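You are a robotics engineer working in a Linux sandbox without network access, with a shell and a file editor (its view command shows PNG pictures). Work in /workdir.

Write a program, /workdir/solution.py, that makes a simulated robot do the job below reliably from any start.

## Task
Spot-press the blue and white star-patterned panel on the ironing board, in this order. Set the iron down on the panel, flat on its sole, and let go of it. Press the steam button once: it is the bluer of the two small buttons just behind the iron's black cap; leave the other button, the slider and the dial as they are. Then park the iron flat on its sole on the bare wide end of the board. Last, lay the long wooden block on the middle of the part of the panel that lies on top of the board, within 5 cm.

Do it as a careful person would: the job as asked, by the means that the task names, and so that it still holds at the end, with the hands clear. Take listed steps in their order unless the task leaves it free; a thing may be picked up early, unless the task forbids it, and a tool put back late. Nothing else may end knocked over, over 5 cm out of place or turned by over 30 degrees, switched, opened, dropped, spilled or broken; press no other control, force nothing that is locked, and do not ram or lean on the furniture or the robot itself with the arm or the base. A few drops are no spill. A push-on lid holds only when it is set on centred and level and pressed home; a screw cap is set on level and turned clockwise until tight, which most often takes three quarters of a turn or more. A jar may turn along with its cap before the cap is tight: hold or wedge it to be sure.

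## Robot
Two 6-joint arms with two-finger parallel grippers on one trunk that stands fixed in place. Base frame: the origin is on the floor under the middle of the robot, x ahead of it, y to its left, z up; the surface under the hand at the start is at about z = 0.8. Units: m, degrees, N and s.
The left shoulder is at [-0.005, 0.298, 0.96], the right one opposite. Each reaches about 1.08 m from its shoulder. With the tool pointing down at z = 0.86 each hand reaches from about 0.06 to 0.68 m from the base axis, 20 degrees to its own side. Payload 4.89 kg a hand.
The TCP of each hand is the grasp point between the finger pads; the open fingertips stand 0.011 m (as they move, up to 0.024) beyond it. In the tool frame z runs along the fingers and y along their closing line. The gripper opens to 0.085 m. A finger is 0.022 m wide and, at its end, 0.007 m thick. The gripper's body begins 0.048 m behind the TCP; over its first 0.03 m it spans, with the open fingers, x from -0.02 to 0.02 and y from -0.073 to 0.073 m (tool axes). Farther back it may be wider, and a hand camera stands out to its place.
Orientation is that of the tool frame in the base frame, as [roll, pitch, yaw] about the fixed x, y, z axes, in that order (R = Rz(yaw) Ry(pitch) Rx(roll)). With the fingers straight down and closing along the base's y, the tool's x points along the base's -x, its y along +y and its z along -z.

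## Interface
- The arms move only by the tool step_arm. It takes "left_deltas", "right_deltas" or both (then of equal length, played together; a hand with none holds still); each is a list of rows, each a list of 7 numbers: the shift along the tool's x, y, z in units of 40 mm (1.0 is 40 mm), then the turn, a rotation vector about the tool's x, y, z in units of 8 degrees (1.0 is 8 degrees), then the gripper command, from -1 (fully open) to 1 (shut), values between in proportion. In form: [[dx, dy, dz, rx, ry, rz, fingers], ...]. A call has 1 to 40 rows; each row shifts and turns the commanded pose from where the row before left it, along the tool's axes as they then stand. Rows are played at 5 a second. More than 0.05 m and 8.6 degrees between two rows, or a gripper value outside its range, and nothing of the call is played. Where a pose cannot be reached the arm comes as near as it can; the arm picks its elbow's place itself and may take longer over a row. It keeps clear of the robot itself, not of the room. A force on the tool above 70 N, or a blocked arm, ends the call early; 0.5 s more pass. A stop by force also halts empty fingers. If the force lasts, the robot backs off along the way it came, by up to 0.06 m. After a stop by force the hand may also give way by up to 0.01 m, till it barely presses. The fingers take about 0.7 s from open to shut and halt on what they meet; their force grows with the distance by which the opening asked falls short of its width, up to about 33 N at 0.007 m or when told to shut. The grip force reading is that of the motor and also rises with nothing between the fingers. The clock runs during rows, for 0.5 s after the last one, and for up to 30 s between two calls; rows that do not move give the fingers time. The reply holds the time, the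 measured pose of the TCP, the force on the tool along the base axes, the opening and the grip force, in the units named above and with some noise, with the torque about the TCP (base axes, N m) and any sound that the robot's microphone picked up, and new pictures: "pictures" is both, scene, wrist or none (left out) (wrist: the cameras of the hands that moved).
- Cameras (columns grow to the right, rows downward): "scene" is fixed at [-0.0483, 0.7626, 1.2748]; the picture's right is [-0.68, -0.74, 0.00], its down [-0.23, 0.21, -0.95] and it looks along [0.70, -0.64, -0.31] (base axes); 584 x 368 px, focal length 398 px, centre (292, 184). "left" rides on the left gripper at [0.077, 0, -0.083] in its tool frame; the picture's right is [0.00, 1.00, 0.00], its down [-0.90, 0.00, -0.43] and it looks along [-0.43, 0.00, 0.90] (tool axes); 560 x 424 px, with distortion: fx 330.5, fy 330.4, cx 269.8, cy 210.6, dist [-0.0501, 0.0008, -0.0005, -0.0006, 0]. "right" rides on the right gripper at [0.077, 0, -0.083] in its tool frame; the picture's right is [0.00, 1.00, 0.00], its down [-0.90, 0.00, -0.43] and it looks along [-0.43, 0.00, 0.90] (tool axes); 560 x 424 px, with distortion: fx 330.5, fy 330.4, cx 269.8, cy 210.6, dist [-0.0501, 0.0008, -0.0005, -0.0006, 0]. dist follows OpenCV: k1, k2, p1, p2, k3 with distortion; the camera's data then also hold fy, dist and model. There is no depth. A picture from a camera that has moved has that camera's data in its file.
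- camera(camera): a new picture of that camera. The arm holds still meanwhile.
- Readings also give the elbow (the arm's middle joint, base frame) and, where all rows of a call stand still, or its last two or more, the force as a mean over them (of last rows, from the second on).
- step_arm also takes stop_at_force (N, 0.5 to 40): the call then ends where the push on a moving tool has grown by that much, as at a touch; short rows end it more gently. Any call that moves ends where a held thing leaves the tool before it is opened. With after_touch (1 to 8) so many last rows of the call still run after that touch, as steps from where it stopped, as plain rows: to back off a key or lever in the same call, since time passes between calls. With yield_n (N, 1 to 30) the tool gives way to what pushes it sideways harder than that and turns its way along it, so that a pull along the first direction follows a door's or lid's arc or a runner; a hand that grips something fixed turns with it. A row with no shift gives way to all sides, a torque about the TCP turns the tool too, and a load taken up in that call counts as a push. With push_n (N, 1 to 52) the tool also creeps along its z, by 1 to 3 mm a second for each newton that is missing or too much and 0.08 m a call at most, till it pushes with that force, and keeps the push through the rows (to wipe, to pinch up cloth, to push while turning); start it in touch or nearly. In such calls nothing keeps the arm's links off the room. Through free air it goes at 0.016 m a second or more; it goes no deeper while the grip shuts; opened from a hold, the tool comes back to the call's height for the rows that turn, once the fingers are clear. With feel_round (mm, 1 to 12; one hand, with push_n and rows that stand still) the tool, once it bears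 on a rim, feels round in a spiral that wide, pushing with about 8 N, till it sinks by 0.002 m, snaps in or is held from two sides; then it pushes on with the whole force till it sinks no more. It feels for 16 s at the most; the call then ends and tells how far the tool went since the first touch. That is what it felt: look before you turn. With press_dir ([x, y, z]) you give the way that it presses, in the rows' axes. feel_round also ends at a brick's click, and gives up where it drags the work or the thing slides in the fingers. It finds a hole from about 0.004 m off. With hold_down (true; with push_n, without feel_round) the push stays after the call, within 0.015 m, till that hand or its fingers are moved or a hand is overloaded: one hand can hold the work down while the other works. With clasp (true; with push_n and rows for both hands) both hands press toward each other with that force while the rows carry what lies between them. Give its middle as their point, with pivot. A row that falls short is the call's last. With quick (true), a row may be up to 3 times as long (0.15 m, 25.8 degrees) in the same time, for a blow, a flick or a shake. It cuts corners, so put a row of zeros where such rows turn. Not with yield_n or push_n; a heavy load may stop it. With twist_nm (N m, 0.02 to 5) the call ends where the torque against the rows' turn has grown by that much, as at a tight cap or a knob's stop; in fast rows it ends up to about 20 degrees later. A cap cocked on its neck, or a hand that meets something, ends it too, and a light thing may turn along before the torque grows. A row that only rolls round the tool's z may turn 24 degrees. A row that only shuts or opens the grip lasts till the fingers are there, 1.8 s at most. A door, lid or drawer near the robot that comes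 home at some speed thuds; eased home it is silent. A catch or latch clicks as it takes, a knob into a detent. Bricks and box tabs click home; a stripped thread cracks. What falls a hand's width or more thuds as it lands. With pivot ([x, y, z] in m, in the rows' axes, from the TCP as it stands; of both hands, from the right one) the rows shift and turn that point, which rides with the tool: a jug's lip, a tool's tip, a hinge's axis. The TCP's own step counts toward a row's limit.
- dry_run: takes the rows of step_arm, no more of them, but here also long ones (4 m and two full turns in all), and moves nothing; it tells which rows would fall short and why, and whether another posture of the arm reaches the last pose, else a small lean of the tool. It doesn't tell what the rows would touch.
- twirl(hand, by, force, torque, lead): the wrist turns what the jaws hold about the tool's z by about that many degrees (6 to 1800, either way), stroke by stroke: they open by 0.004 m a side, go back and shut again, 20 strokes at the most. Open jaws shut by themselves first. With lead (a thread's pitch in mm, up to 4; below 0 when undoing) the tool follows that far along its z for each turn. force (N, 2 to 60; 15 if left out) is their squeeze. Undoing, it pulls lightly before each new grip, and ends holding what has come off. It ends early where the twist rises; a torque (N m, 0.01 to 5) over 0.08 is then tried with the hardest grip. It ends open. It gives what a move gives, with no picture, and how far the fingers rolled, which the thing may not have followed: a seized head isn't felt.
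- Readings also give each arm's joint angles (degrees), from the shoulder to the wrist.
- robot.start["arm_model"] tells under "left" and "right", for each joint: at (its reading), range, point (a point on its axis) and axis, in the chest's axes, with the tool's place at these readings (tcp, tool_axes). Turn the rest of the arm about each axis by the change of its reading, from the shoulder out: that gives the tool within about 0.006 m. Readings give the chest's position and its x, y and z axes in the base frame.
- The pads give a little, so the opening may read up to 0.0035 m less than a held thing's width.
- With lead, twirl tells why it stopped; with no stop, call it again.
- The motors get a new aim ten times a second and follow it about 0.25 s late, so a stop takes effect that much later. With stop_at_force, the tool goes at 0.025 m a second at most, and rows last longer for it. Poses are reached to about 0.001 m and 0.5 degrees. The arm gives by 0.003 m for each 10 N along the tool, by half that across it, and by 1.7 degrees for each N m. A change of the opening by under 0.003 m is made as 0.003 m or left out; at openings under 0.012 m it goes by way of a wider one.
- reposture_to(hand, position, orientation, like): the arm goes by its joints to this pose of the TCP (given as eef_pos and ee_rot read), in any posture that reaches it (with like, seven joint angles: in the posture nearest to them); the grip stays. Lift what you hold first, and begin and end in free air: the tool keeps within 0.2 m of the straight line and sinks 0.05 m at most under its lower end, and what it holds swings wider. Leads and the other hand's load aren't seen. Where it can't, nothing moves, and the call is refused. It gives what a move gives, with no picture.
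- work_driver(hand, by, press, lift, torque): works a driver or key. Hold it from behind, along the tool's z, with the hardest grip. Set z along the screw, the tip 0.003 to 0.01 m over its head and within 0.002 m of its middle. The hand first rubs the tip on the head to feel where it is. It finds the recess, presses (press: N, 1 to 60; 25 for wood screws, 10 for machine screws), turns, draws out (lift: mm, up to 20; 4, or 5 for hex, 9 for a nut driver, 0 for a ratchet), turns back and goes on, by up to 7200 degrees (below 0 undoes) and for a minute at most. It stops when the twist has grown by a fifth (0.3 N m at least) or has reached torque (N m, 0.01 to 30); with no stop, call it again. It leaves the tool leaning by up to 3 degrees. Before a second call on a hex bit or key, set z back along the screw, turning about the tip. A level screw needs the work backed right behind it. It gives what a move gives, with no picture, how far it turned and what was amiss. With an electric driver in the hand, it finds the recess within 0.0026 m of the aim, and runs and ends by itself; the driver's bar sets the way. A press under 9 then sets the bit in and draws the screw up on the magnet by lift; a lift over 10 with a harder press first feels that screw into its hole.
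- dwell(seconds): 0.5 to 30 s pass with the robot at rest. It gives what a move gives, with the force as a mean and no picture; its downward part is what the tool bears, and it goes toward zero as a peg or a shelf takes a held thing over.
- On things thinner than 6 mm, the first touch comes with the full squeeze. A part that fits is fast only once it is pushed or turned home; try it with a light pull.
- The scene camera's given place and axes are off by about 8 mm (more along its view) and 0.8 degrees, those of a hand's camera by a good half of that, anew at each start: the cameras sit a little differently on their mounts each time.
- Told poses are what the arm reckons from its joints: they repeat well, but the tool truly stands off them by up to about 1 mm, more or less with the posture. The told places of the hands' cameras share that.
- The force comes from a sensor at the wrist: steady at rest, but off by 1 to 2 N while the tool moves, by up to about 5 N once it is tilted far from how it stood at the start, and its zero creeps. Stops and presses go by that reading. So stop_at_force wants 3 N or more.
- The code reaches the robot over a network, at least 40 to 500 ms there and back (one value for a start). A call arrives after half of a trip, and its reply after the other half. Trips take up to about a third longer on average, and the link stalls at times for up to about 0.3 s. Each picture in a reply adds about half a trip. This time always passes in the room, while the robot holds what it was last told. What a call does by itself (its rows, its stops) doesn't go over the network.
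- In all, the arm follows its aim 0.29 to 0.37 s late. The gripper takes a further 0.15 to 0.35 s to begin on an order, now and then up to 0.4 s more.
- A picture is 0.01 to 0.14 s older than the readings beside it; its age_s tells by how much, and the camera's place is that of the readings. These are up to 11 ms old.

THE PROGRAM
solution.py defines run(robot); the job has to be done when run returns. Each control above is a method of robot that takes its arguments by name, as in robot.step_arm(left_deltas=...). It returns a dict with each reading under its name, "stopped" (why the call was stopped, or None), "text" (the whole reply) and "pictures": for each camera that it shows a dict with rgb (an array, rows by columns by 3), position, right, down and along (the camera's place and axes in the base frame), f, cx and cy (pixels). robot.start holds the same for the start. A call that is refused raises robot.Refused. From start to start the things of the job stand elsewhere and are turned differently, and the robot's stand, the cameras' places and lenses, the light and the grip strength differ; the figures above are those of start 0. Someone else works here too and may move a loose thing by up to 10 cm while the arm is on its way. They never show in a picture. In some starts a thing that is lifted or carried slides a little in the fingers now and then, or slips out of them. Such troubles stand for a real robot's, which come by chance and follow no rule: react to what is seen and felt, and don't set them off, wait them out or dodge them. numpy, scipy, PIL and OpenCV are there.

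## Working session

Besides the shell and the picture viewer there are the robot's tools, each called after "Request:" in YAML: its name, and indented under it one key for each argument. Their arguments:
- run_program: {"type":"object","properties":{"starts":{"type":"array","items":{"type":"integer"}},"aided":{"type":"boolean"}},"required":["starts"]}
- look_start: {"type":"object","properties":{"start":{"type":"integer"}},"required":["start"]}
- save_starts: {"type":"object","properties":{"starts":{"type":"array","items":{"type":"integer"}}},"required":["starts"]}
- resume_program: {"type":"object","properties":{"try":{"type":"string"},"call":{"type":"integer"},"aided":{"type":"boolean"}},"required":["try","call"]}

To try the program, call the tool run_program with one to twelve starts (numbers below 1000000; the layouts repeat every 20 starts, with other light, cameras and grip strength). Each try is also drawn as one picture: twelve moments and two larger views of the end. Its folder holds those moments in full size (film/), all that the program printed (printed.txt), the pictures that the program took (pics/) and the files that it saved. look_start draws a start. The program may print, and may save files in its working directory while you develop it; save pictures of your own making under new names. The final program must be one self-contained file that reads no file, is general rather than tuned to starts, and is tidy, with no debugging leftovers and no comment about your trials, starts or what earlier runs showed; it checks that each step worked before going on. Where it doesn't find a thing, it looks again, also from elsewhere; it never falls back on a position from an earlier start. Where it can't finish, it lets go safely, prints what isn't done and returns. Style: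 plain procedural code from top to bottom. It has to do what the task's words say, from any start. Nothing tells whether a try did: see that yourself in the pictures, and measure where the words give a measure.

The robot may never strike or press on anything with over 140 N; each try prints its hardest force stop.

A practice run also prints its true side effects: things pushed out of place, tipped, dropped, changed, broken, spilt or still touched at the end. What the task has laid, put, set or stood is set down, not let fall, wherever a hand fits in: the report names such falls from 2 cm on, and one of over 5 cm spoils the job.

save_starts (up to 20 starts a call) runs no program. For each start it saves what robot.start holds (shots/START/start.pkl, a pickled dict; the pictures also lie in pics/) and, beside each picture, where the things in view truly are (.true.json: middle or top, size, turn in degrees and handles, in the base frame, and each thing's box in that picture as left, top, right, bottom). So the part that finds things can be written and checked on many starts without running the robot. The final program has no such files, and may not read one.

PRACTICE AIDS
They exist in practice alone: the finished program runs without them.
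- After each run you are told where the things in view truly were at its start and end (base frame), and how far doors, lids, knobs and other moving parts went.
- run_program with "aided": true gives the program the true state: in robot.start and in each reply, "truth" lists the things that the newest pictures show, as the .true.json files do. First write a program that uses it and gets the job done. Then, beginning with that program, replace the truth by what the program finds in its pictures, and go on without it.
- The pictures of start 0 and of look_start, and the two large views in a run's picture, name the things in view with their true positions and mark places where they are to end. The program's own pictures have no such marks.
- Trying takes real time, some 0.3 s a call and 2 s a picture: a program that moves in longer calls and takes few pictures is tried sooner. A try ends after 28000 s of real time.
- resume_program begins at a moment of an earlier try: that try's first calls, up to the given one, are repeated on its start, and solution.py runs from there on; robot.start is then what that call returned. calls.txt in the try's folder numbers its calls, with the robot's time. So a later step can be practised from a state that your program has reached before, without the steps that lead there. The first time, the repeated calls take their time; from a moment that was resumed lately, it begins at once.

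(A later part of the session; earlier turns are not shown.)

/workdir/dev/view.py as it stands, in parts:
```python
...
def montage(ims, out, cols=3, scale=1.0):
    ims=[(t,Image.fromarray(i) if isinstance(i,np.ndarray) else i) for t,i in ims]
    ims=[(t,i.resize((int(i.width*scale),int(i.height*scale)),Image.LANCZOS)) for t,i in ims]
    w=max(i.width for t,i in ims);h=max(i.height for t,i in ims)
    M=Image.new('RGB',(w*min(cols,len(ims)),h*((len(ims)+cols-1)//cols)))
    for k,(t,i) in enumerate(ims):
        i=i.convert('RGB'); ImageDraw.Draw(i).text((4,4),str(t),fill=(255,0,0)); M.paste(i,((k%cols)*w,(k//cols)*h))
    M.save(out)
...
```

```bash
cd /workdir/dev; cat truth_see.py job.py tail.py; cat geo.py view.py
```

```text
# ---- dev: perception by truth, taking the pictures that real perception would take
def _t(state, name):
    for x in state["reading"]["truth"]:
        if x["name"] == name: return x
    for t, r in LOG[::-1]:
        for x in r.get("truth", []):
            if x["name"] == name: return x

def snap(state, hand, tag):
    r = state["robot"].camera(camera=hand)
    LOG[-1] = (tag + ":" + hand, {**state["reading"], **r})
    state["reading"] = {**state["reading"], "truth": r["truth"]}

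def true_place(state, name):
    t = _t(state, name)
    return np.array([t["centre"][0], t["centre"][1], t["foot_top_z"][0], t["yaw"]])

def survey(state):
    for hand in HANDS:
        go(state, hand, [(np.array([0.52, 0.55 * ARM_AXIS[hand][1], 1.35]), turn(180) @ leaning(22, 0))])
        snap(state, hand, "survey")
        rest(state, hand)
    B = np.array(_t(state, "ironing board")["top"])
    return {"place": np.array([*(B + [0.017, -0.008, 0]), -80.5]), "far": 0.192, "length": 0.49, "end": -0.595}, true_place(state, "steam iron")

def find_iron(state, hand, iron):
    for k in range(3):
        travel(state, hand, *aim_camera(hand, to_base(iron, [-0.005, 0, IRON_TOP]), iron[3], 0.26))
        snap(state, hand, "iron")
        new = true_place(state, "steam iron")
        if np.linalg.norm(new[:2] - iron[:2]) < 0.03: return new
        print("iron moved", new - iron); iron = new

def check_iron(state, hand, iron, gripping=False):
    snap(state, hand, "ironcheck" + ("G" if gripping else "") + ("S" if state["grip"][hand] > 0 else ""))
    new = true_place(state, "steam iron")
    if np.linalg.norm(new[:2] - iron[:2]) < 0.01: return new
    print("iron moved at check", new - iron)

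def bluer_side(state, iron): return 1

def search_block(state):
    return true_place(state, "wooden clapper")

def find_block(state, hand, block):
    travel(state, hand, *aim_camera(hand, block[:3] + BLOCK[2] * UP, heading(ARM_AXIS[hand] - block[:3]), 0.42))
    snap(state, hand, "block")
    return true_place(state, "wooden clapper")

def check_block(state, hand, block):
    snap(state, hand, "blockcheck")
    new = true_place(state, "wooden clapper")
    if np.linalg.norm(new[:2] - block[:2]) < 0.01: return new
    print("block moved at check", new - block)

# ---------------------------------------------------------------- the iron

def iron_across(board, along, yaw):
    """The iron's place with its cord boss near the board's far edge, at a distance along it."""
    boss = to_base(board["place"], [along, board["far"] - CORD_INSET, 0.0])
    return np.array([*(boss - turn(yaw) @ CORD_BOSS), yaw])


def iron_route(board, iron, goal):
    """Places that take the iron to the goal without its cord dragging over the panel.

    The iron first swings its heel out to the far edge, so that the cord hangs clear of the
    board, and then follows that edge.
    """
    boss = to_base(iron, CORD_BOSS)
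    swung = iron_across(board, to_own(board["place"], boss)[0], goal[3])
    route = [iron]
    for share in np.linspace(0.25, 1.0, 4):
        yaw = iron[3] + share * wrap(goal[3] - iron[3])
        point = boss + share * (to_base(swung, CORD_BOSS) - boss) - turn(yaw) @ CORD_BOSS
        route.append(np.array([*point[:2], iron[2], yaw]))
    last = route[-1]
    count = max(1, int(np.linalg.norm(goal[:2] - last[:2]) / 0.05))
    for share in np.arange(1, count + 1) / count:
        route.append(np.array([*(last[:2] + share * (goal[:2] - last[:2])), iron[2], last[3]]))
    return route


def plan_iron_carry(board, iron, goal):
    """The hand and the hold that take the iron farthest along its route, and that part of it."""
    route = iron_route(board, iron, goal)
    stops = [(to_base(iron, HANDLE), iron[3], HOVER)]
    stops += [(to_base(place, HANDLE) + CARRY_HEIGHT * UP, place[3], 0.0) for place in route]
    plans = [(hand, *choose_hold(hand, stops, range(-4, 22), range(-26, 27))) for hand in HANDS]
    hand, hold, reached, _ = min(plans, key=lambda plan: (-plan[2], plan[3]))
    if reached < 3:
        raise GiveUp("the iron is out of reach")
    return hand, hold, route[:reached - 1]


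def grip_point(hold):
    """The TCP in the iron's frame: as deep on the handle as keeps the fingertips off the dial."""
    dip = FINGERTIP * -hold[2, 2] + 0.011 * abs(hold[2, 0]) + 0.022 * abs(hold[2, 1])
    return HANDLE + (dip - 0.030) * UP


def grasp_iron(state, hand, hold, iron):
    """Grips the handle. Gives the iron's place, or None if it is not where it was or not gripped."""
    grip = grip_point(hold)
    axes = turn(iron[3]) @ hold
    hover = to_base(iron, grip) - HOVER * axes[:, 2]
    go(state, hand, [(hover + 0.04 * UP - 0.03 * turn(heading(hover - ARM_AXIS[hand]))[:, 0], axes), (hover, axes)], step=0.02)
    seen = check_iron(state, hand, iron)
    if seen is None:
        return None
    axes = turn(seen[3]) @ hold
    point = to_base(seen, grip)
    stopped = move(state, hand, [(point - 0.8 * HOVER * axes[:, 2], axes), (point, axes)], step=0.005, stop_at_force=8)
    if not stopped and check_iron(state, hand, seen, gripping=True) is not None:
        set_grip(state, hand, SHUT)
        if holds(state, hand, HANDLE_WIDTH):
            return seen
    let_go(state, hand, HOVER)
    return None


def bring_iron(state, iron, goal, arrived):
    """Sets the iron down at the goal, in as many lifts as it takes. Gives its place and the last hand."""
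    board = state["board"]
    hand = nearest_hand(iron)
    for _ in range(8):
        hand = plan_iron_carry(board, iron, goal)[0]
        use(state, hand)
        iron = find_iron(state, hand, iron)
        planned_hand, hold, route = plan_iron_carry(board, iron, goal)
        if planned_hand != hand:
            continue
        held = grasp_iron(state, hand, hold, iron)
        if held is None:
            continue
        grip = grip_point(hold)
        poses = [(to_base(place, grip) + CARRY_HEIGHT * UP, turn(place[3]) @ hold) for place in [held] + route[1:]]
        stopped = move(state, hand, poses, step=0.018, twist=6.0)
        carried = not stopped and holds(state, hand, HANDLE_WIDTH)
        standing = holds(state, hand, HANDLE_WIDTH) and set_down(state, hand, HANDLE_WIDTH, 10)
        point, axes = tool_pose(state, hand)
        yaw = heading((axes @ hold.T)[:, 0])
        let_go(state, hand, HOVER)
        iron = find_iron(state, hand, np.array([*(point - turn(yaw) @ grip)[:2], held[2], yaw]))
        if carried and standing and arrived(iron):
            return iron, hand
    raise GiveUp("the iron could not be brought to its place")


def press_steam(state, hand, iron, side):
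    """Presses the button on the given side once. False if the iron is not where it was."""
    button = BUTTON * [1, side, 1]
    hold, reached, _ = choose_hold(hand, [(to_base(iron, button) + 0.055 * UP, iron[3], 0.0)], range(0, 21), range(-12, 13))
    if not reached:
        raise GiveUp("the steam button is out of reach")
    lowest_corner = hold @ ([0.011, 0.007, 0.0] * -np.tanh(hold[2] / 0.05))
    tip = button + [0.0, 0.002 * side, 0.0] - lowest_corner * [0.35, 0.35, 1.0]
    touch = tip - FINGERTIP * hold[:, 2]
    axes = turn(iron[3]) @ hold
    above = to_base(iron, touch) + 0.025 * UP
    set_grip(state, hand, SHUT)
    go(state, hand, [(above + 0.04 * UP - 0.03 * turn(heading(above - ARM_AXIS[hand]))[:, 0], axes), (above, axes)], step=0.02)
    iron = check_iron(state, hand, iron, gripping=True)
    clicked = False
    for force in (14, 25, 40) if iron is not None else ():
        axes = turn(iron[3]) @ hold
        point = to_base(iron, touch)
        go(state, hand, [(point + 0.007 * UP, axes)], step=0.008)
        for _ in range(2):
            point_now = tool_pose(state, hand)[0]
            stopped = move(state, hand, [(point_now - 0.016 * UP, axes)], step=0.00041, stop_at_force=force)
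            clicked = clicked or "click" in state["reading"]["text"]
            if stopped or clicked:
                break
        move(state, hand, [(above, axes)], step=0.01)
        if clicked:
            break
    else:
        if iron is not None:
            raise GiveUp("the steam button did not click")
    set_grip(state, hand, OPEN)
    return clicked


def on_panel(board, iron):
    sole = to_own(board["place"], to_base(iron, SOLE))
    return bool(np.all(np.abs(sole[:, 0]) < board["length"] / 2 - 0.02) and np.all(np.abs(sole[:, 1]) < board["far"] - 0.005))


def on_wide_end(board, iron):
    sole = to_own(board["place"], to_base(iron, SOLE))
    middle = to_own(board["place"], iron[:3])
    bare = np.all(sole[:, 0] < -board["length"] / 2 - 0.02) and np.all(sole[:, 0] > board["end"] + 0.02)
    return bool(bare and abs(middle[1]) < 0.05)


def nearest_hand(place):
    return min(HANDS, key=lambda hand: np.linalg.norm(place[:2] - ARM_AXIS[hand][:2]))


def use(state, hand):
    """Makes room for a hand by taking the other one back."""
    if state["active"] not in (None, hand):
        rest(state, state["active"])
    state["active"] = hand


# ---------------------------------------------------------------- the block

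def plan_block_carry(block, goal):
    """The hand, its hold, and its yaw at the block and at the goal."""
    plans = []
    grip = (BLOCK[2] - BLOCK_GRIP_DEPTH) * UP
    for hand in HANDS:
        inward = heading(ARM_AXIS[hand] - block[:3])
        yaw = inward + wrap(2 * (block[3] - inward)) / 2
        goal_yaw = heading(ARM_AXIS[hand] - goal)
        stops = [(block[:3] + grip, yaw, 0.0), (block[:3] + grip, yaw, 0.12), (goal + grip, goal_yaw, 0.0), (goal + grip + 0.04 * UP, goal_yaw, 0.0)]
        hold, reached, lean = choose_hold(hand, stops, range(0, 26), [0])
        cramped = max(0.0, 0.40 - np.linalg.norm(block[:2] - ARM_AXIS[hand][:2]))
        if reached == len(stops):
            plans.append((lean + 150 * cramped, hand, hold, yaw, goal_yaw))
    if not plans:
        raise GiveUp("the block is out of reach")
    return min(plans, key=lambda plan: plan[0])[1:]


def lay_block(state, goal):
    """Lays the block at the goal and checks that it lies there."""
    block = search_block(state)
    grip = (BLOCK[2] - BLOCK_GRIP_DEPTH) * UP
    for _ in range(8):
        hand, hold, yaw, goal_yaw = plan_block_carry(block, goal)
        use(state, hand)
        axes = turn(yaw) @ hold
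        travel(state, hand, block[:3] + grip - 0.12 * axes[:, 2], axes)
        seen = check_block(state, hand, block)
        if seen is None:
            block = find_block(state, hand, block)
            continue
        axes = turn(yaw + wrap(2 * (seen[3] - yaw)) / 2) @ hold
        point = seen[:3] + grip
        go(state, hand, [(point - 0.05 * axes[:, 2], axes)], step=0.02)
        stopped = move(state, hand, [(point, axes)], step=0.005, stop_at_force=6)
        if not stopped:
            set_grip(state, hand, SHUT)
        laid = False
        if not stopped and holds(state, hand, BLOCK[1]):
            over_goal = goal + grip + 0.035 * UP
            lifted = np.array([point[0], point[1], over_goal[2]])
            stopped = move(state, hand, [(lifted, axes), (over_goal, turn(goal_yaw) @ hold)], step=0.025)
            laid = holds(state, hand, BLOCK[1]) and set_down(state, hand, BLOCK[1], 6) and not stopped
        point = tool_pose(state, hand)[0]
        let_go(state, hand, HOVER)
        block = find_block(state, hand, np.array([*point[:2], goal[2], goal_yaw]))
        if laid and np.linalg.norm(block[:2] - goal[:2]) < 0.025:
            return
    raise GiveUp("the block could not be laid on the panel")


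# ---------------------------------------------------------------- the job

def run(robot):
    state = {"robot": robot, "reading": robot.start, "grip": {hand: OPEN for hand in HANDS}, "active": None, "board_z": TABLE_Z + 0.1}
    board, iron = survey(state)
    state["board"] = board
    across = board["place"][3] - 90.0
    between_arms = to_own(board["place"], board["place"][:3] * [1, 0, 1])[0] + 0.03
    goal = iron_across(board, np.clip(between_arms, -0.08, 0.08), across + 10)
    for _ in range(4):
        iron, hand = bring_iron(state, iron, goal, lambda place: on_panel(board, place))
        if press_steam(state, hand, iron, bluer_side(state, iron)):
            break
    goal = iron_across(board, (board["end"] - board["length"] / 2) / 2, across)
    iron, hand = bring_iron(state, iron, goal, lambda place: on_wide_end(board, place))
    lay_block(state, board["place"][:3])
    use(state, None)


# ---- dev logging
import pickle, traceback
LOG = []
class Spy:
    def __init__(self, robot):
        self.r = robot; self.start = robot.start; self.Refused = robot.Refused
        LOG.append(("start", robot.start))
    def __getattr__(self, name):
        f = getattr(self.r, name)
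        def call(**kw):
            r = f(**kw)
            st = [s.name for s in traceback.extract_stack()[:-1]]
            tag = ">".join(st[st.index("_run") + 1:] if "_run" in st else st[st.index("run") + 1:])
            LOG.append((tag, {**r, "kw": kw}))
            return r
        return call
_run = run
def run(robot):
    try:
        _run(Spy(robot))
    finally:
        pickle.dump(LOG, open("log.pkl", "wb"))
import numpy as np, cv2
from scipy.spatial.transform import Rotation as Rot
def Rz(d): return Rot.from_euler("z", d, degrees=True).as_matrix()
def project(p, X):
    X=np.asarray(X,float)-p['position']
    z=X@p['along']; x=X@p['right']/z; y=X@p['down']/z
    k1,k2,p1,p2,k3=p.get('dist',[0]*5)
    r=x*x+y*y; s=1+r*(k1+r*(k2+r*k3))
    xd=x*s+2*p1*x*y+p2*(r+2*x*x); yd=y*s+p1*(r+2*y*y)+2*p2*x*y
    return np.stack([p['f']*xd+p['cx'],p.get('fy',p['f'])*yd+p['cy']],-1)
def warp(p,X):
    uv=project(p,X).astype(np.float32)
    return cv2.remap(p['rgb'],uv[...,0],uv[...,1],cv2.INTER_CUBIC)
def grid(im,x0,y0,res,step=0.01):
    im=im.copy()
    for k in range(-100,100):
        u=int(round((k*step-x0)/res)); v=int(round((y0-k*step)/res))
        col=(255,255,0) if k%5==0 else (0,255,255)
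        if 0<=u<im.shape[1]:
            im[::6,u]=col
            if k%2==0: cv2.putText(im,str(round(k*step*1000)),(u+2,10),0,0.35,(255,0,0))
        if 0<=v<im.shape[0]:
            im[v,::6]=col
            if k%2==0: cv2.putText(im,str(round(k*step*1000)),(2,v-2),0,0.35,(255,0,0))
    return im
import pickle, sys, numpy as np
from PIL import Image, ImageDraw
def montage(ims, out, cols=3, scale=1.0):
    ims=[(t,Image.fromarray(i) if isinstance(i,np.ndarray) else i) for t,i in ims]
    ims=[(t,i.resize((int(i.width*scale),int(i.height*scale)),Image.LANCZOS)) for t,i in ims]
    w=max(i.width for t,i in ims);h=max(i.height for t,i in ims)
    M=Image.new('RGB',(w*min(cols,len(ims)),h*((len(ims)+cols-1)//cols)))
    for k,(t,i) in enumerate(ims):
        i=i.convert('RGB'); ImageDraw.Draw(i).text((4,4),str(t),fill=(255,0,0)); M.paste(i,((k%cols)*w,(k//cols)*h))
    M.save(out)
if __name__=='__main__':
    L=pickle.load(open(sys.argv[1]+'/log.pkl','rb'))
    tags=sys.argv[2].split(',') if len(sys.argv)>2 and sys.argv[2]!='all' else None
    ims=[(t+':'+c,p['rgb']) for t,r in L for c,p in r.get('pictures',{}).items() if tags is None or t in tags or t+':'+c in tags]
    montage(ims,'/workdir/dev/m.png',int(sys.argv[3]) if len(sys.argv)>3 else 3,float(sys.argv[4]) if len(sys.argv)>4 else 1)
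```

Request:
run_program:
  starts: [0,1,3,7,9,15]
  aided: true

```text
start 0: the program ran to its end; ended at 180 s after 78 calls; force stops 0; side effects: none; picture: runs/007_start0/film.png
truly, at the start (base frame, m): steam iron middle [0.845, -0.408, 0.993], turned -90.0 degrees; ironing board top [0.785, -0.02, 0.9], turned -81.0 degrees; steam burst button middle [0.855, -0.43, 1.026], slid to -0.0 (shut 0.0, open 0.005); ironing board wide end top [0.7, 0.39, 0.9], turned -81.0 degrees; wooden clapper middle [0.344, 0.211, 0.822], turned -128.0 degrees; steam slider middle [0.845, -0.404, 1.03], slid to 0.012 (shut 0.0, open 0.012); spray button middle [0.835, -0.43, 1.026], slid to -0.0 (shut 0.0, open 0.005); heat dial middle [0.843, -0.38, 0.965], turned to 0.0 degrees (shut 0.0, open 120.0)
truly, at the end (base frame, m): steam iron middle [0.741, 0.387, 0.993], turned -170.0 degrees; ironing board top [0.785, -0.02, 0.9], turned -81.0 degrees; steam burst button middle [0.72, 0.373, 1.026], slid to -0.0 (shut 0.0, open 0.005); ironing board wide end top [0.7, 0.39, 0.9], turned -81.0 degrees; wooden clapper middle [0.802, -0.03, 0.923], turned -152.0 degrees; iron filler cap middle [0.678, 0.376, 1.027], turned -170.0 degrees; spray button middle [0.717, 0.393, 1.026], slid to -0.0 (shut 0.0, open 0.005); steam slider middle [0.744, 0.387, 1.03], slid to 0.012 (shut 0.0, open 0.012); heat dial middle [0.768, 0.393, 0.965], turned to 0.0 degrees (shut 0.0, open 120.0)
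truly, parts that move: steam burst button slides from 0 (shut) to 5 (open) mm: -0 at the start, -0 to 4.9 on the way, -0 at the end; steam slider slides from 0 (shut) to 12 (open) mm: 12 at the start, 12 to 12 on the way, 12 at the end; spray button slides from 0 (shut) to 5 (open) mm: -0 at the start, -0 to -0 on the way, -0 at the end; heat dial turns from 0 (shut) to 120 (open) degrees: 0 at the start, 0 to 0 on the way, 0 at the end

start 1: the program ran to its end; ended at 139 s after 64 calls; force stops 0; side effects: none; picture: runs/007_start1/film.png
truly, at the start (base frame, m): steam iron middle [0.821, -0.394, 0.994], turned -94.0 degrees; ironing board top [0.835, -0.02, 0.9], turned -81.0 degrees; steam burst button middle [0.83, -0.417, 1.026], slid to -0.0 (shut 0.0, open 0.005); ironing board wide end top [0.75, 0.39, 0.9], turned -81.0 degrees; wooden clapper middle [0.322, 0.274, 0.822], turned 31.0 degrees; steam slider middle [0.822, -0.391, 1.031], slid to 0.012 (shut 0.0, open 0.012); spray button middle [0.81, -0.416, 1.026], slid to -0.0 (shut 0.0, open 0.005); iron filler cap middle [0.817, -0.457, 1.027], turned -94.0 degrees; heat dial middle [0.821, -0.366, 0.965], turned to 0.0 degrees (shut 0.0, open 120.0)
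truly, at the end (base frame, m): steam iron middle [0.789, 0.388, 0.993], turned -170.0 degrees; ironing board top [0.835, -0.02, 0.9], turned -81.0 degrees; steam burst button middle [0.769, 0.374, 1.026], slid to -0.0 (shut 0.0, open 0.005); wooden clapper middle [0.853, -0.026, 0.923], turned 26.0 degrees; iron filler cap middle [0.727, 0.377, 1.027], turned -170.0 degrees; spray button middle [0.765, 0.394, 1.026], slid to -0.0 (shut 0.0, open 0.005); steam slider middle [0.793, 0.388, 1.03], slid to 0.012 (shut 0.0, open 0.012)
truly, parts that move: steam burst button slides from 0 (shut) to 5 (open) mm: -0 at the start, -0 to 3.8 on the way, -0 at the end; steam slider slides from 0 (shut) to 12 (open) mm: 12 at the start, 12 to 12 on the way, 12 at the end; spray button slides from 0 (shut) to 5 (open) mm: -0 at the start, -0 to -0 on the way, -0 at the end; heat dial turns from 0 (shut) to 120 (open) degrees: 0 at the start, 0 to 0 on the way, 0 at the end; water mist bottle trigger turns from 0 (shut) to 20 (open) degrees: -0 at the start, -0 to -0 on the way, -0 at the end

start 3: the program ran to its end; ended at 135 s after 64 calls; force stops 0; side effects: none; picture: runs/007_start3/film.png
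truly, at the start (base frame, m): steam iron middle [0.937, -0.355, 0.993], turned -79.0 degrees; ironing board top [0.835, 0.03, 0.9], turned -81.0 degrees; steam burst button middle [0.951, -0.375, 1.026], slid to -0.0 (shut 0.0, open 0.005); ironing board wide end top [0.75, 0.44, 0.9], turned -81.0 degrees; wooden clapper middle [0.316, -0.126, 0.822], turned 163.0 degrees
truly, at the end (base frame, m): steam iron middle [0.79, 0.437, 0.993], turned -170.0 degrees; ironing board top [0.835, 0.03, 0.9], turned -81.0 degrees; wooden clapper middle [0.853, 0.023, 0.923], turned 153.0 degrees; iron filler cap middle [0.728, 0.427, 1.027], turned -170.0 degrees
truly, parts that move: steam burst button slides from 0 (shut) to 5 (open) mm: -0 at the start, -0 to 3.9 on the way, -0 at the end; steam slider slides from 0 (shut) to 12 (open) mm: 12 at the start, 12 to 12 on the way, 12 at the end; spray button slides from 0 (shut) to 5 (open) mm: -0 at the start, -0 to -0 on the way, -0 at the end; heat dial turns from 0 (shut) to 120 (open) degrees: 0 at the start, 0 to 0 on the way, 0 at the end

start 7: the program ran to its end; ended at 137 s after 64 calls; force stops 0; side effects: none; picture: runs/007_start7/film.png
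truly, at the start (base frame, m): steam iron middle [0.943, -0.449, 0.993], turned -75.0 degrees; ironing board top [0.835, -0.07, 0.9], turned -80.0 degrees; steam burst button middle [0.959, -0.468, 1.026], slid to -0.0 (shut 0.0, open 0.005); ironing board wide end top [0.75, 0.34, 0.9], turned -80.0 degrees; wooden clapper middle [0.47, -0.318, 0.822], turned -103.0 degrees
truly, at the end (base frame, m): steam iron middle [0.79, 0.337, 0.993], turned -170.0 degrees; ironing board top [0.835, -0.07, 0.9], turned -80.0 degrees; steam burst button middle [0.77, 0.324, 1.026], slid to -0.0 (shut 0.0, open 0.005); wooden clapper middle [0.85, -0.076, 0.923], turned -157.0 degrees; iron filler cap middle [0.728, 0.326, 1.027], turned -170.0 degrees; spray button middle [0.767, 0.343, 1.026], slid to -0.0 (shut 0.0, open 0.005); steam slider middle [0.794, 0.338, 1.03], slid to 0.012 (shut 0.0, open 0.012)
truly, parts that move: steam burst button slides from 0 (shut) to 5 (open) mm: -0 at the start, -0 to 3.8 on the way, -0 at the end; steam slider slides from 0 (shut) to 12 (open) mm: 12 at the start, 12 to 12 on the way, 12 at the end; spray button slides from 0 (shut) to 5 (open) mm: -0 at the start, -0 to -0 on the way, -0 at the end; heat dial turns from 0 (shut) to 120 (open) degrees: 0 at the start, 0 to 0 on the way, 0 at the end

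start 9: the program ran to its end; ended at 141 s after 63 calls; force stops 0; side effects: none; picture: runs/007_start9/film.png
truly, at the start (base frame, m): steam iron middle [0.964, -0.402, 0.993], turned -82.0 degrees; ironing board top [0.835, 0.03, 0.9], turned -81.0 degrees; steam burst button middle [0.977, -0.423, 1.026], slid to -0.0 (shut 0.0, open 0.005); ironing board wide end top [0.75, 0.44, 0.9], turned -81.0 degrees; wooden clapper middle [0.327, -0.1, 0.822], turned 14.0 degrees
truly, at the end (base frame, m): steam iron middle [0.793, 0.441, 0.993], turned -171.0 degrees; ironing board top [0.835, 0.03, 0.9], turned -81.0 degrees; steam burst button middle [0.772, 0.427, 1.026], slid to -0.0 (shut 0.0, open 0.005); wooden clapper middle [0.852, 0.022, 0.923], turned -27.0 degrees; iron filler cap middle [0.73, 0.43, 1.027], turned -171.0 degrees
truly, parts that move: steam burst button slides from 0 (shut) to 5 (open) mm: -0 at the start, -0 to 3.9 on the way, -0 at the end; steam slider slides from 0 (shut) to 12 (open) mm: 12 at the start, 12 to 12 on the way, 12 at the end; spray button slides from 0 (shut) to 5 (open) mm: -0 at the start, -0 to -0 on the way, -0 at the end; heat dial turns from 0 (shut) to 120 (open) degrees: 0 at the start, 0 to 0 on the way, 0 at the end; water mist bottle trigger turns from 0 (shut) to 20 (open) degrees: -0 at the start, -0 to -0 on the way, -0 at the end

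start 15: the program ran to its end; ended at 171 s after 78 calls; force stops 0; side effects: none; picture: runs/007_start15/film.png
truly, at the start (base frame, m): steam iron middle [0.845, -0.424, 0.994], turned -103.0 degrees; ironing board top [0.785, -0.07, 0.9], turned -81.0 degrees; steam burst button middle [0.85, -0.449, 1.026], slid to -0.0 (shut 0.0, open 0.005); ironing board wide end top [0.7, 0.34, 0.9], turned -81.0 degrees; wooden clapper middle [0.353, 0.235, 0.822], turned 134.0 degrees; spray button middle [0.831, -0.444, 1.026], slid to -0.0 (shut 0.0, open 0.005); steam slider middle [0.846, -0.421, 1.031], slid to 0.012 (shut 0.0, open 0.012)
truly, at the end (base frame, m): steam iron middle [0.739, 0.337, 0.993], turned -170.0 degrees; steam burst button middle [0.718, 0.323, 1.026], slid to -0.0 (shut 0.0, open 0.005); wooden clapper middle [0.805, -0.077, 0.923], turned 25.0 degrees; iron filler cap middle [0.676, 0.326, 1.027], turned -170.0 degrees; spray button middle [0.715, 0.342, 1.026], slid to -0.0 (shut 0.0, open 0.005); steam slider middle [0.742, 0.337, 1.03], slid to 0.012 (shut 0.0, open 0.012); heat dial middle [0.766, 0.343, 0.965], turned to 0.0 degrees (shut 0.0, open 120.0)
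truly, parts that move: steam burst button slides from 0 (shut) to 5 (open) mm: -0 at the start, -0 to 4.5 on the way, -0 at the end; spray button slides from 0 (shut) to 5 (open) mm: -0 at the start, -0 to -0 on the way, -0 at the end; steam slider slides from 0 (shut) to 12 (open) mm: 12 at the start, 12 to 12 on the way, 12 at the end; heat dial turns from 0 (shut) to 120 (open) degrees: 0 at the start, 0 to 0 on the way, 0 at the end
```

View /workdir/runs/007_start0/film.png

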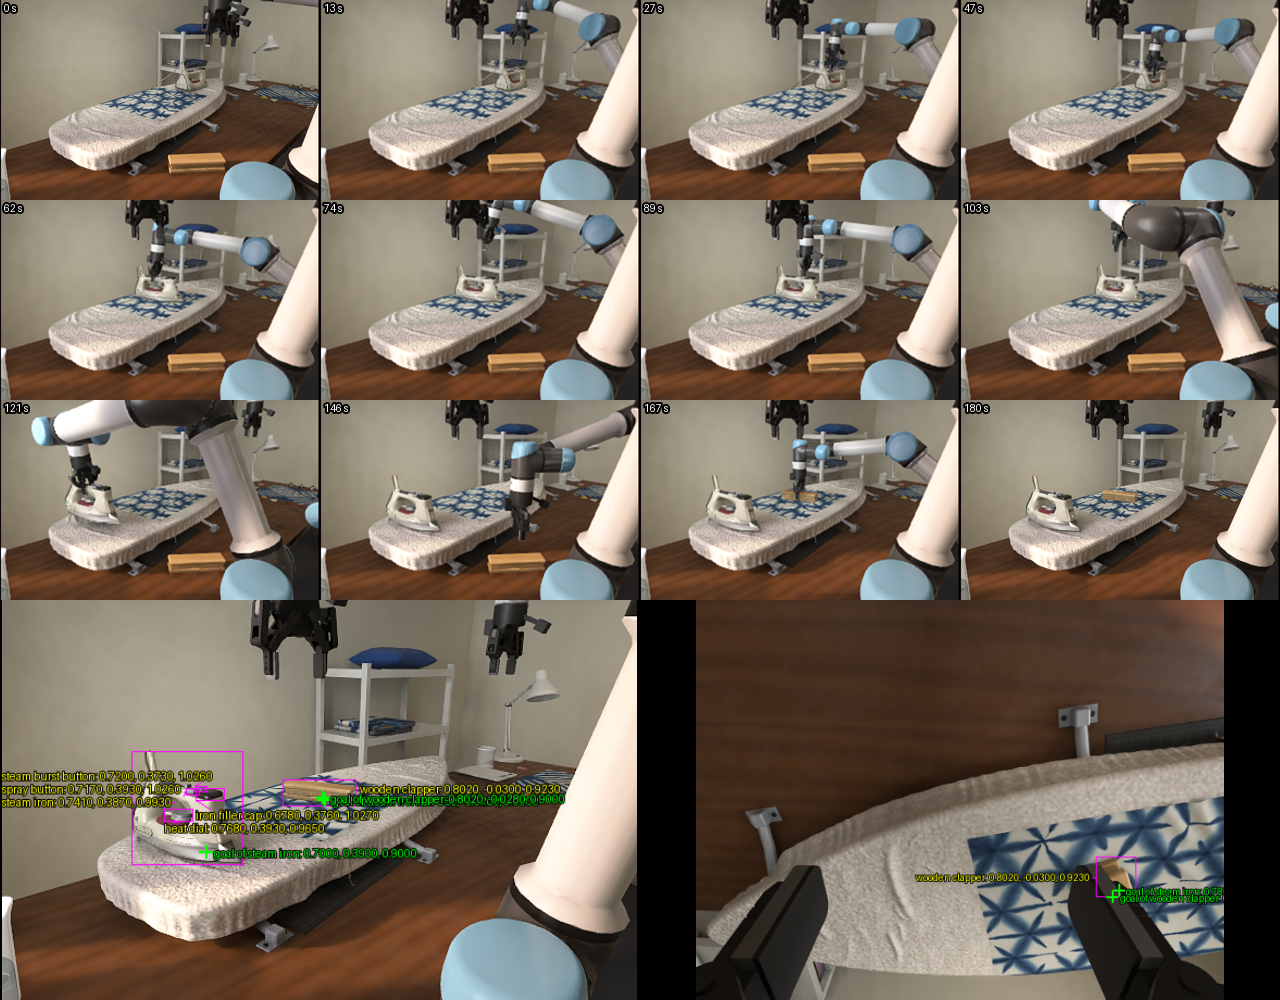

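```bash
cd /workdir; ls runs/007_start0; cat runs/007_start*/printed.txt | head -30; cut -c1-150 runs/007_start0/calls.txt | head -90
```

```text
calls.txt
film
film.png
log.pkl
pics
printed.txt
solution.py
1 1.7 s step_arm
2 2.1 s camera
3 4.3 s step_arm
4 6.8 s step_arm
5 7.1 s camera
6 9.4 s step_arm
7 13.2 s step_arm
8 13.6 s camera
9 16.7 s step_arm
10 17.1 s camera
11 20.4 s step_arm
12 20.8 s camera
13 23.9 s step_arm
14 25.3 s step_arm
15 27.4 s step_arm
16 29.4 s step_arm
17 30.9 s step_arm
18 32.8 s step_arm
19 34.8 s step_arm
20 35.2 s camera
21 36.9 s step_arm
22 37.3 s camera
23 40.4 s step_arm
24 40.8 s camera
25 44.2 s step_arm
26 44.6 s camera
27 46.8 s step_arm
28 48.2 s step_arm
29 56.2 s step_arm
30 60.3 s step_arm
31 62.2 s step_arm
32 65.2 s step_arm
33 66.7 s step_arm
34 68.5 s step_arm
35 71.1 s step_arm
36 71.4 s camera
37 74.1 s step_arm
38 75.6 s step_arm
39 78.3 s step_arm
40 78.6 s camera
41 80.4 s step_arm
42 89.5 s step_arm
43 91.3 s step_arm
44 93.5 s step_arm
45 94.9 s step_arm
46 99.2 s step_arm
47 103.0 s step_arm
48 103.4 s camera
49 106.5 s step_arm
50 106.9 s camera
51 110.3 s step_arm
52 110.6 s camera
53 112.9 s step_arm
54 114.3 s step_arm
55 121.4 s step_arm
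56 126.7 s step_arm
57 128.4 s step_arm
58 130.4 s step_arm
59 131.9 s step_arm
60 133.7 s step_arm
61 136.2 s step_arm
62 136.7 s camera
63 139.9 s step_arm
64 145.8 s step_arm
65 146.2 s camera
66 148.2 s step_arm
67 151.3 s step_arm
68 153.9 s step_arm
69 155.3 s step_arm
70 161.8 s step_arm
71 166.6 s step_arm
72 167.9 s step_arm
73 169.7 s step_arm
74 171.2 s step_arm
75 173.0 s step_arm
76 175.9 s step_arm
77 176.2 s camera
78 179.7 s step_arm
```

```bash
cd /workdir/dev; cat > show.py <<'EOF'
import pickle, sys, numpy as np
L=pickle.load(open(sys.argv[1]+'/log.pkl','rb'))
a=int(sys.argv[2]) if len(sys.argv)>2 else 0; b=int(sys.argv[3]) if len(sys.argv)>3 else len(L)
for i,(t,r) in enumerate(L):
    if not a<=i<=b: continue
    kw=r.get('kw',{})
    h=[k[:-7] for k in kw if k.endswith('_deltas')]
    if not h: print(i,t[-50:]); continue
    h=h[0]
    ir=[x for x in r.get('truth',[]) if x['name']=='steam iron']
    print(i,t[-44:].replace('>play','').replace('>move',''),h[0],len(kw[h+'_deltas']),np.round(r[h+'_eef_pos'],3),'F',r[h+'_force'],'op',r[h+'_opening'],'|',(r['stopped'] or '')[:70], 'click' if 'click' in r['text'] else '', 'thud' if 'thud' in r['text'] else '')
EOF
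python3 show.py ../runs/007_start0 11 36; python3 show.py ../runs/007_start15 11 24
```

```text
11 run>bring_iron>grasp_iron r 11 [ 0.845 -0.366  1.006] F [-0.3, 0.3, -0.1] op 0.0851 |   
12 ironcheckG:right
13 run>bring_iron>grasp_iron>set_grip r 1 [ 0.845 -0.366  1.006] F [1.0, -0.2, 0.0] op 0.0288 |   
14 run>bring_iron>grasp_iron>set_grip r 2 [ 0.845 -0.366  1.006] F [1.4, -0.4, -0.2] op 0.0288 |   
15 run>bring_iron r 30 [ 0.849 -0.358  1.051] F [-0.3, 1.5, 2.9] op 0.0 | stopped in row 6 (right hand): the held thing left the tool; the comma  
16 run>bring_iron>let_go>set_grip r 1 [ 0.848 -0.359  1.048] F [-0.3, 0.0, 0.0] op 0.0851 |   
17 run>bring_iron>let_go>set_grip r 2 [ 0.848 -0.359  1.048] F [-0.2, 0.3, 0.3] op 0.0851 |   
18 run>bring_iron>let_go r 4 [ 0.847 -0.364  1.098] F [0.1, 0.3, -0.4] op 0.0851 |   
19 run>bring_iron>find_iron>travel>go r 5 [ 0.826 -0.382  1.198] F [0.2, -0.1, -0.1] op 0.0851 |   
20 iron:right
21 run>bring_iron>find_iron>travel>go r 2 [ 0.827 -0.388  1.198] F [-0.8, 0.1, -0.2] op 0.0851 |   
22 iron:right
23 run>bring_iron>grasp_iron>go r 9 [ 0.846 -0.37   1.057] F [-0.5, -0.3, 0.3] op 0.0851 |   
24 ironcheck:right
25 run>bring_iron>grasp_iron r 11 [ 0.846 -0.364  1.006] F [-0.5, 0.0, 0.1] op 0.0851 |   
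26 ironcheckG:right
27 run>bring_iron>grasp_iron>set_grip r 1 [ 0.846 -0.364  1.006] F [1.3, 0.2, -0.1] op 0.0288 |   
28 run>bring_iron>grasp_iron>set_grip r 2 [ 0.846 -0.364  1.006] F [2.1, 0.0, -0.1] op 0.0288 |   
29 run>bring_iron r 30 [ 0.855 -0.039  1.04 ] F [-0.2, -0.7, -15.9] op 0.0291 |   
30 run>bring_iron>set_down r 31 [ 0.855 -0.039  1.018] F [-0.6, -0.1, -12.0] op 0.0291 | stopped in row 16 (right hand): the force on the tool changed by as mu  
31 run>bring_iron>set_down r 31 [ 0.855 -0.039  1.018] F [-1.0, 0.0, -12.5] op 0.0291 | stopped in row 5 (right hand): the force on the tool changed by as muc  
32 run>bring_iron>let_go>set_grip r 1 [ 0.854 -0.039  1.017] F [0.0, -0.5, 0.1] op 0.0851 |   
33 run>bring_iron>let_go>set_grip r 2 [ 0.854 -0.039  1.017] F [-0.1, -0.4, -0.1] op 0.0851 |   
34 run>bring_iron>let_go r 4 [ 0.849 -0.042  1.066] F [0.0, -0.5, -0.5] op 0.0851 |   
35 run>bring_iron>find_iron>travel>go r 6 [ 0.796 -0.066  1.198] F [-0.5, 0.0, -1.2] op 0.0851 |   
36 iron:right
11 run>bring_iron>grasp_iron r 12 [ 0.855 -0.383  1.006] F [0.5, 0.2, 0.8] op 0.0851 |   
12 ironcheckG:right
13 run>bring_iron>grasp_iron>set_grip r 1 [ 0.855 -0.383  1.006] F [0.3, 0.0, 1.0] op 0.0293 |   
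14 run>bring_iron>grasp_iron>set_grip r 2 [ 0.855 -0.383  1.006] F [0.8, -0.1, 0.7] op 0.0293 |   
15 run>bring_iron r 29 [ 0.849 -0.04   1.04 ] F [0.9, 0.8, -15.3] op 0.0288 |   
16 run>bring_iron>set_down r 31 [ 0.849 -0.04   1.009] F [0.5, 0.9, -12.8] op 0.0288 | stopped in row 20 (right hand): the force on the tool changed by as mu  
17 run>bring_iron>set_down r 31 [ 0.849 -0.04   1.009] F [0.5, 0.3, -12.7] op 0.0288 | stopped in row 4 (right hand): the force on the tool changed by as muc  
18 run>bring_iron>let_go>set_grip r 1 [ 0.848 -0.041  1.009] F [0.6, 0.5, -0.6] op 0.0851 |   
19 run>bring_iron>let_go>set_grip r 2 [ 0.848 -0.04   1.009] F [0.6, 0.9, -0.6] op 0.0851 |   
20 run>bring_iron>let_go r 4 [ 0.844 -0.042  1.059] F [1.2, 0.1, 0.0] op 0.0851 |   
21 run>bring_iron>find_iron>travel>go r 6 [ 0.79  -0.066  1.198] F [0.8, -0.8, 0.0] op 0.0851 |   
22 iron:right
23 run>press_steam>set_grip r 1 [ 0.79  -0.066  1.198] F [0.9, -0.6, 0.1] op 0.0 |   
24 run>press_steam>set_grip r 2 [ 0.79  -0.066  1.198] F [1.2, -0.8, 0.2] op 0.0 |   
```

```bash
cd /workdir/dev; python3 show.py ../runs/007_start15 24 80 | cut -c1-200 | grep -v set_grip; python3 - <<'EOF'
import pickle
L=pickle.load(open('../runs/007_start0/log.pkl','rb'))
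print(L[15][1]['text'][:600])
for s in (0,1,3,7,9,15):
    L=pickle.load(open(f'../runs/007_start{s}/log.pkl','rb'))
    print(s,[ (x.get('shape'),) for t,r in L[-3:] for x in r.get('truth',[]) if 'panel' in x['name'] or 'cloth' in x['name']][:1], {x['name'] for t,r in L for x in r.get('truth',[])})
EOF
```

```text
25 run>press_steam>go r 8 [ 0.793 -0.072  1.082] F [0.7, 0.6, 0.9] op 0.0 |   
26 ironcheckGS:right
27 run>press_steam>go r 3 [ 0.793 -0.073  1.064] F [0.8, -0.3, 0.1] op 0.0 |   
28 run>press_steam r 40 [ 0.793 -0.074  1.052] F [0.1, -1.5, 7.4] op 0.0 |  click 
29 run>press_steam r 4 [ 0.794 -0.072  1.079] F [0.3, 0.0, 0.0] op 0.0 |   
32 run>bring_iron>use>rest>travel>go r 15 [ 0.459 -0.336  1.258] F [0.2, 0.3, -0.1] op 0.0851 |   
33 run>bring_iron>find_iron>travel>go l 14 [ 0.778 -0.017  1.193] F [0.2, 0.5, 0.1] op 0.0851 |   
34 iron:left
35 run>bring_iron>grasp_iron>go l 9 [ 0.842 -0.033  1.061] F [-0.2, 0.2, 0.3] op 0.0851 |   
36 ironcheck:left
37 run>bring_iron>grasp_iron l 12 [ 0.851 -0.039  1.01 ] F [0.3, 0.4, 0.6] op 0.0851 |   
38 ironcheckG:left
41 run>bring_iron l 27 [ 0.845 -0.026  1.049] F [0.1, -0.1, 0.3] op 0.0 | stopped in row 6 (left hand): the held thing left the tool; the comman  
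44 run>bring_iron>let_go l 4 [ 0.836 -0.018  1.097] F [0.5, 0.3, 0.1] op 0.0851 |   
45 run>bring_iron>find_iron>travel>go l 5 [ 0.777 -0.002  1.195] F [0.2, 0.2, 0.3] op 0.0851 |   
46 iron:left
47 run>bring_iron>find_iron>travel>go l 2 [ 0.778 -0.016  1.194] F [0.4, 0.2, 0.6] op 0.0851 |   
48 iron:left
49 run>bring_iron>grasp_iron>go l 9 [ 0.84  -0.034  1.059] F [0.1, 0.0, 0.1] op 0.0851 |   
50 ironcheck:left
51 run>bring_iron>grasp_iron l 11 [ 0.85  -0.039  1.01 ] F [0.6, 0.2, 0.6] op 0.0851 |   
52 ironcheckG:left
55 run>bring_iron l 27 [0.781 0.345 1.044] F [0.4, 0.0, -14.9] op 0.0293 |   
56 run>bring_iron>set_down l 31 [0.781 0.344 1.01 ] F [0.4, -0.2, -13.1] op 0.0293 | stopped in row 22 (left hand): the force on the tool changed by as muc  
57 run>bring_iron>set_down l 31 [0.781 0.343 1.01 ] F [-0.3, 0.1, -13.1] op 0.0293 | stopped in row 4 (left hand): the force on the tool changed by as much  
60 run>bring_iron>let_go l 4 [0.772 0.351 1.059] F [1.1, 0.0, -0.1] op 0.0851 |   
61 run>bring_iron>find_iron>travel>go l 6 [0.757 0.34  1.201] F [0.3, 0.5, 0.2] op 0.0851 |   
62 iron:left
63 run>lay_block>use>rest>travel>go l 9 [0.46  0.337 1.26 ] F [0.8, -0.1, 0.1] op 0.0851 |   
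64 run>lay_block>travel>go r 27 [0.353 0.234 0.945] F [1.3, 0.6, 0.2] op 0.0851 |   
65 blockcheck:right
66 run>lay_block>go r 4 [0.352 0.235 0.876] F [0.7, 0.6, 0.3] op 0.0851 |   
67 run>lay_block r 11 [0.354 0.235 0.825] F [1.0, 1.2, 0.3] op 0.0851 |   
70 run>lay_block r 28 [ 0.802 -0.077  0.964] F [0.1, 0.4, -3.9] op 0.0561 |   
71 run>lay_block>set_down r 31 [ 0.803 -0.078  0.927] F [1.1, 0.1, -1.0] op 0.0561 | stopped in row 23 (right hand): the force on the tool changed by as mu  
72 run>lay_block>set_down r 30 [ 0.803 -0.078  0.926] F [0.5, 0.4, -1.1] op 0.0561 | stopped in row 3 (right hand): the force on the tool changed by as muc  
75 run>lay_block>let_go r 4 [ 0.802 -0.077  0.977] F [0.0, 0.5, -0.5] op 0.0851 |   
76 run>lay_block>find_block>travel>go r 9 [ 0.729 -0.111  1.259] F [1.0, 0.8, -0.4] op 0.0851 |   
77 block:right
78 run>use>rest>travel>go r 11 [ 0.46  -0.335  1.259] F [-0.4, 0.9, 0.2] op 0.0851 |   
clock: 27.4
left_eef_pos: [0.4593, 0.3361, 1.2597]
left_ee_rot: [-179.9, 0.2, 179.9]
left_force: [0.0, -0.3, -0.1]
left_ft_torque: [0.04, 0.0, -0.01]
left_opening: 0.0851
left_finger_force: 0.0
left_joint angles: [-7.3, -11.8, 0.0, 83.1, 71.5, 89.9, -7.5]
left_elbow: [-0.025, 0.402, 1.376]
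right_eef_pos: [0.8487, -0.3582, 1.0507]
right_ee_rot: [-180.0, 6.5, -102.0]
right_force: [-0.3, 1.5, 2.9]
right_ft_torque: [0.04, 0.01, -0.01]
right_opening: 0.0
right_finger_force: 26.4
right_joint angles: [-7.3, 41.3, 0.0, 47.1, 89.0, 83.5, -85.2]
right_elbow: [0.3391, -0.449, 1.279]
right joints allow a 
0 [(None,)] {'heat dial', 'ironing board wide end', 'iron filler cap', 'steam slider', 'star pattern fabric panel', 'wooden clapper', 'ironing board', 'spray button', 'steam iron', 'steam burst button', 'cutting mat'}
1 [(None,)] {'water mist bottle', 'heat dial', 'ironing board wide end', 'water mist bottle trigger', 'iron filler cap', 'steam slider', 'star pattern fabric panel', 'wooden clapper', 'ironing board', 'spray button', 'steam iron', 'steam burst button', 'cutting mat'}
3 [(None,)] {'water mist bottle', 'heat dial', 'ironing board wide end', 'iron filler cap', 'steam slider', 'star pattern fabric panel', 'wooden clapper', 'ironing board', 'spray button', 'steam iron', 'steam burst button', 'cutting mat'}
7 [(None,)] {'heat dial', 'ironing board wide end', 'iron filler cap', 'steam slider', 'star pattern fabric panel', 'wooden clapper', 'ironing board', 'spray button', 'steam iron', 'steam burst button', 'cutting mat'}
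9 [(None,)] {'water mist bottle', 'heat dial', 'ironing board wide end', 'water mist bottle trigger', 'iron filler cap', 'steam slider', 'star pattern fabric panel', 'wooden clapper', 'ironing board', 'spray button', 'steam iron', 'steam burst button', 'cutting mat'}
15 [(None,)] {'heat dial', 'ironing board wide end', 'iron filler cap', 'steam slider', 'star pattern fabric panel', 'wooden clapper', 'ironing board', 'spray button', 'steam iron', 'steam burst button', 'cutting mat'}
```

```bash
cd /workdir/dev; python3 - <<'EOF'
import pickle
from view import montage
ims=[]
for s in (1,3,7):
    L=pickle.load(open(f'../runs/007_start{s}/log.pkl','rb'))
    for t,r in L:
        if t.startswith('survey'):
            ims+= [(f'{s} {t}',p['rgb']) for p in r['pictures'].values()]
montage(ims,'m.png',2,1.0)
ims=[]
L=pickle.load(open(f'../runs/007_start9/log.pkl','rb'))
for t,r in L:
    if ':' in t and not t.startswith('survey'):
        ims+= [(f'{t}',p['rgb']) for p in r['pictures'].values()]
montage(ims,'m2.png',3,0.9)
EOF
```

```text
(no output)
```

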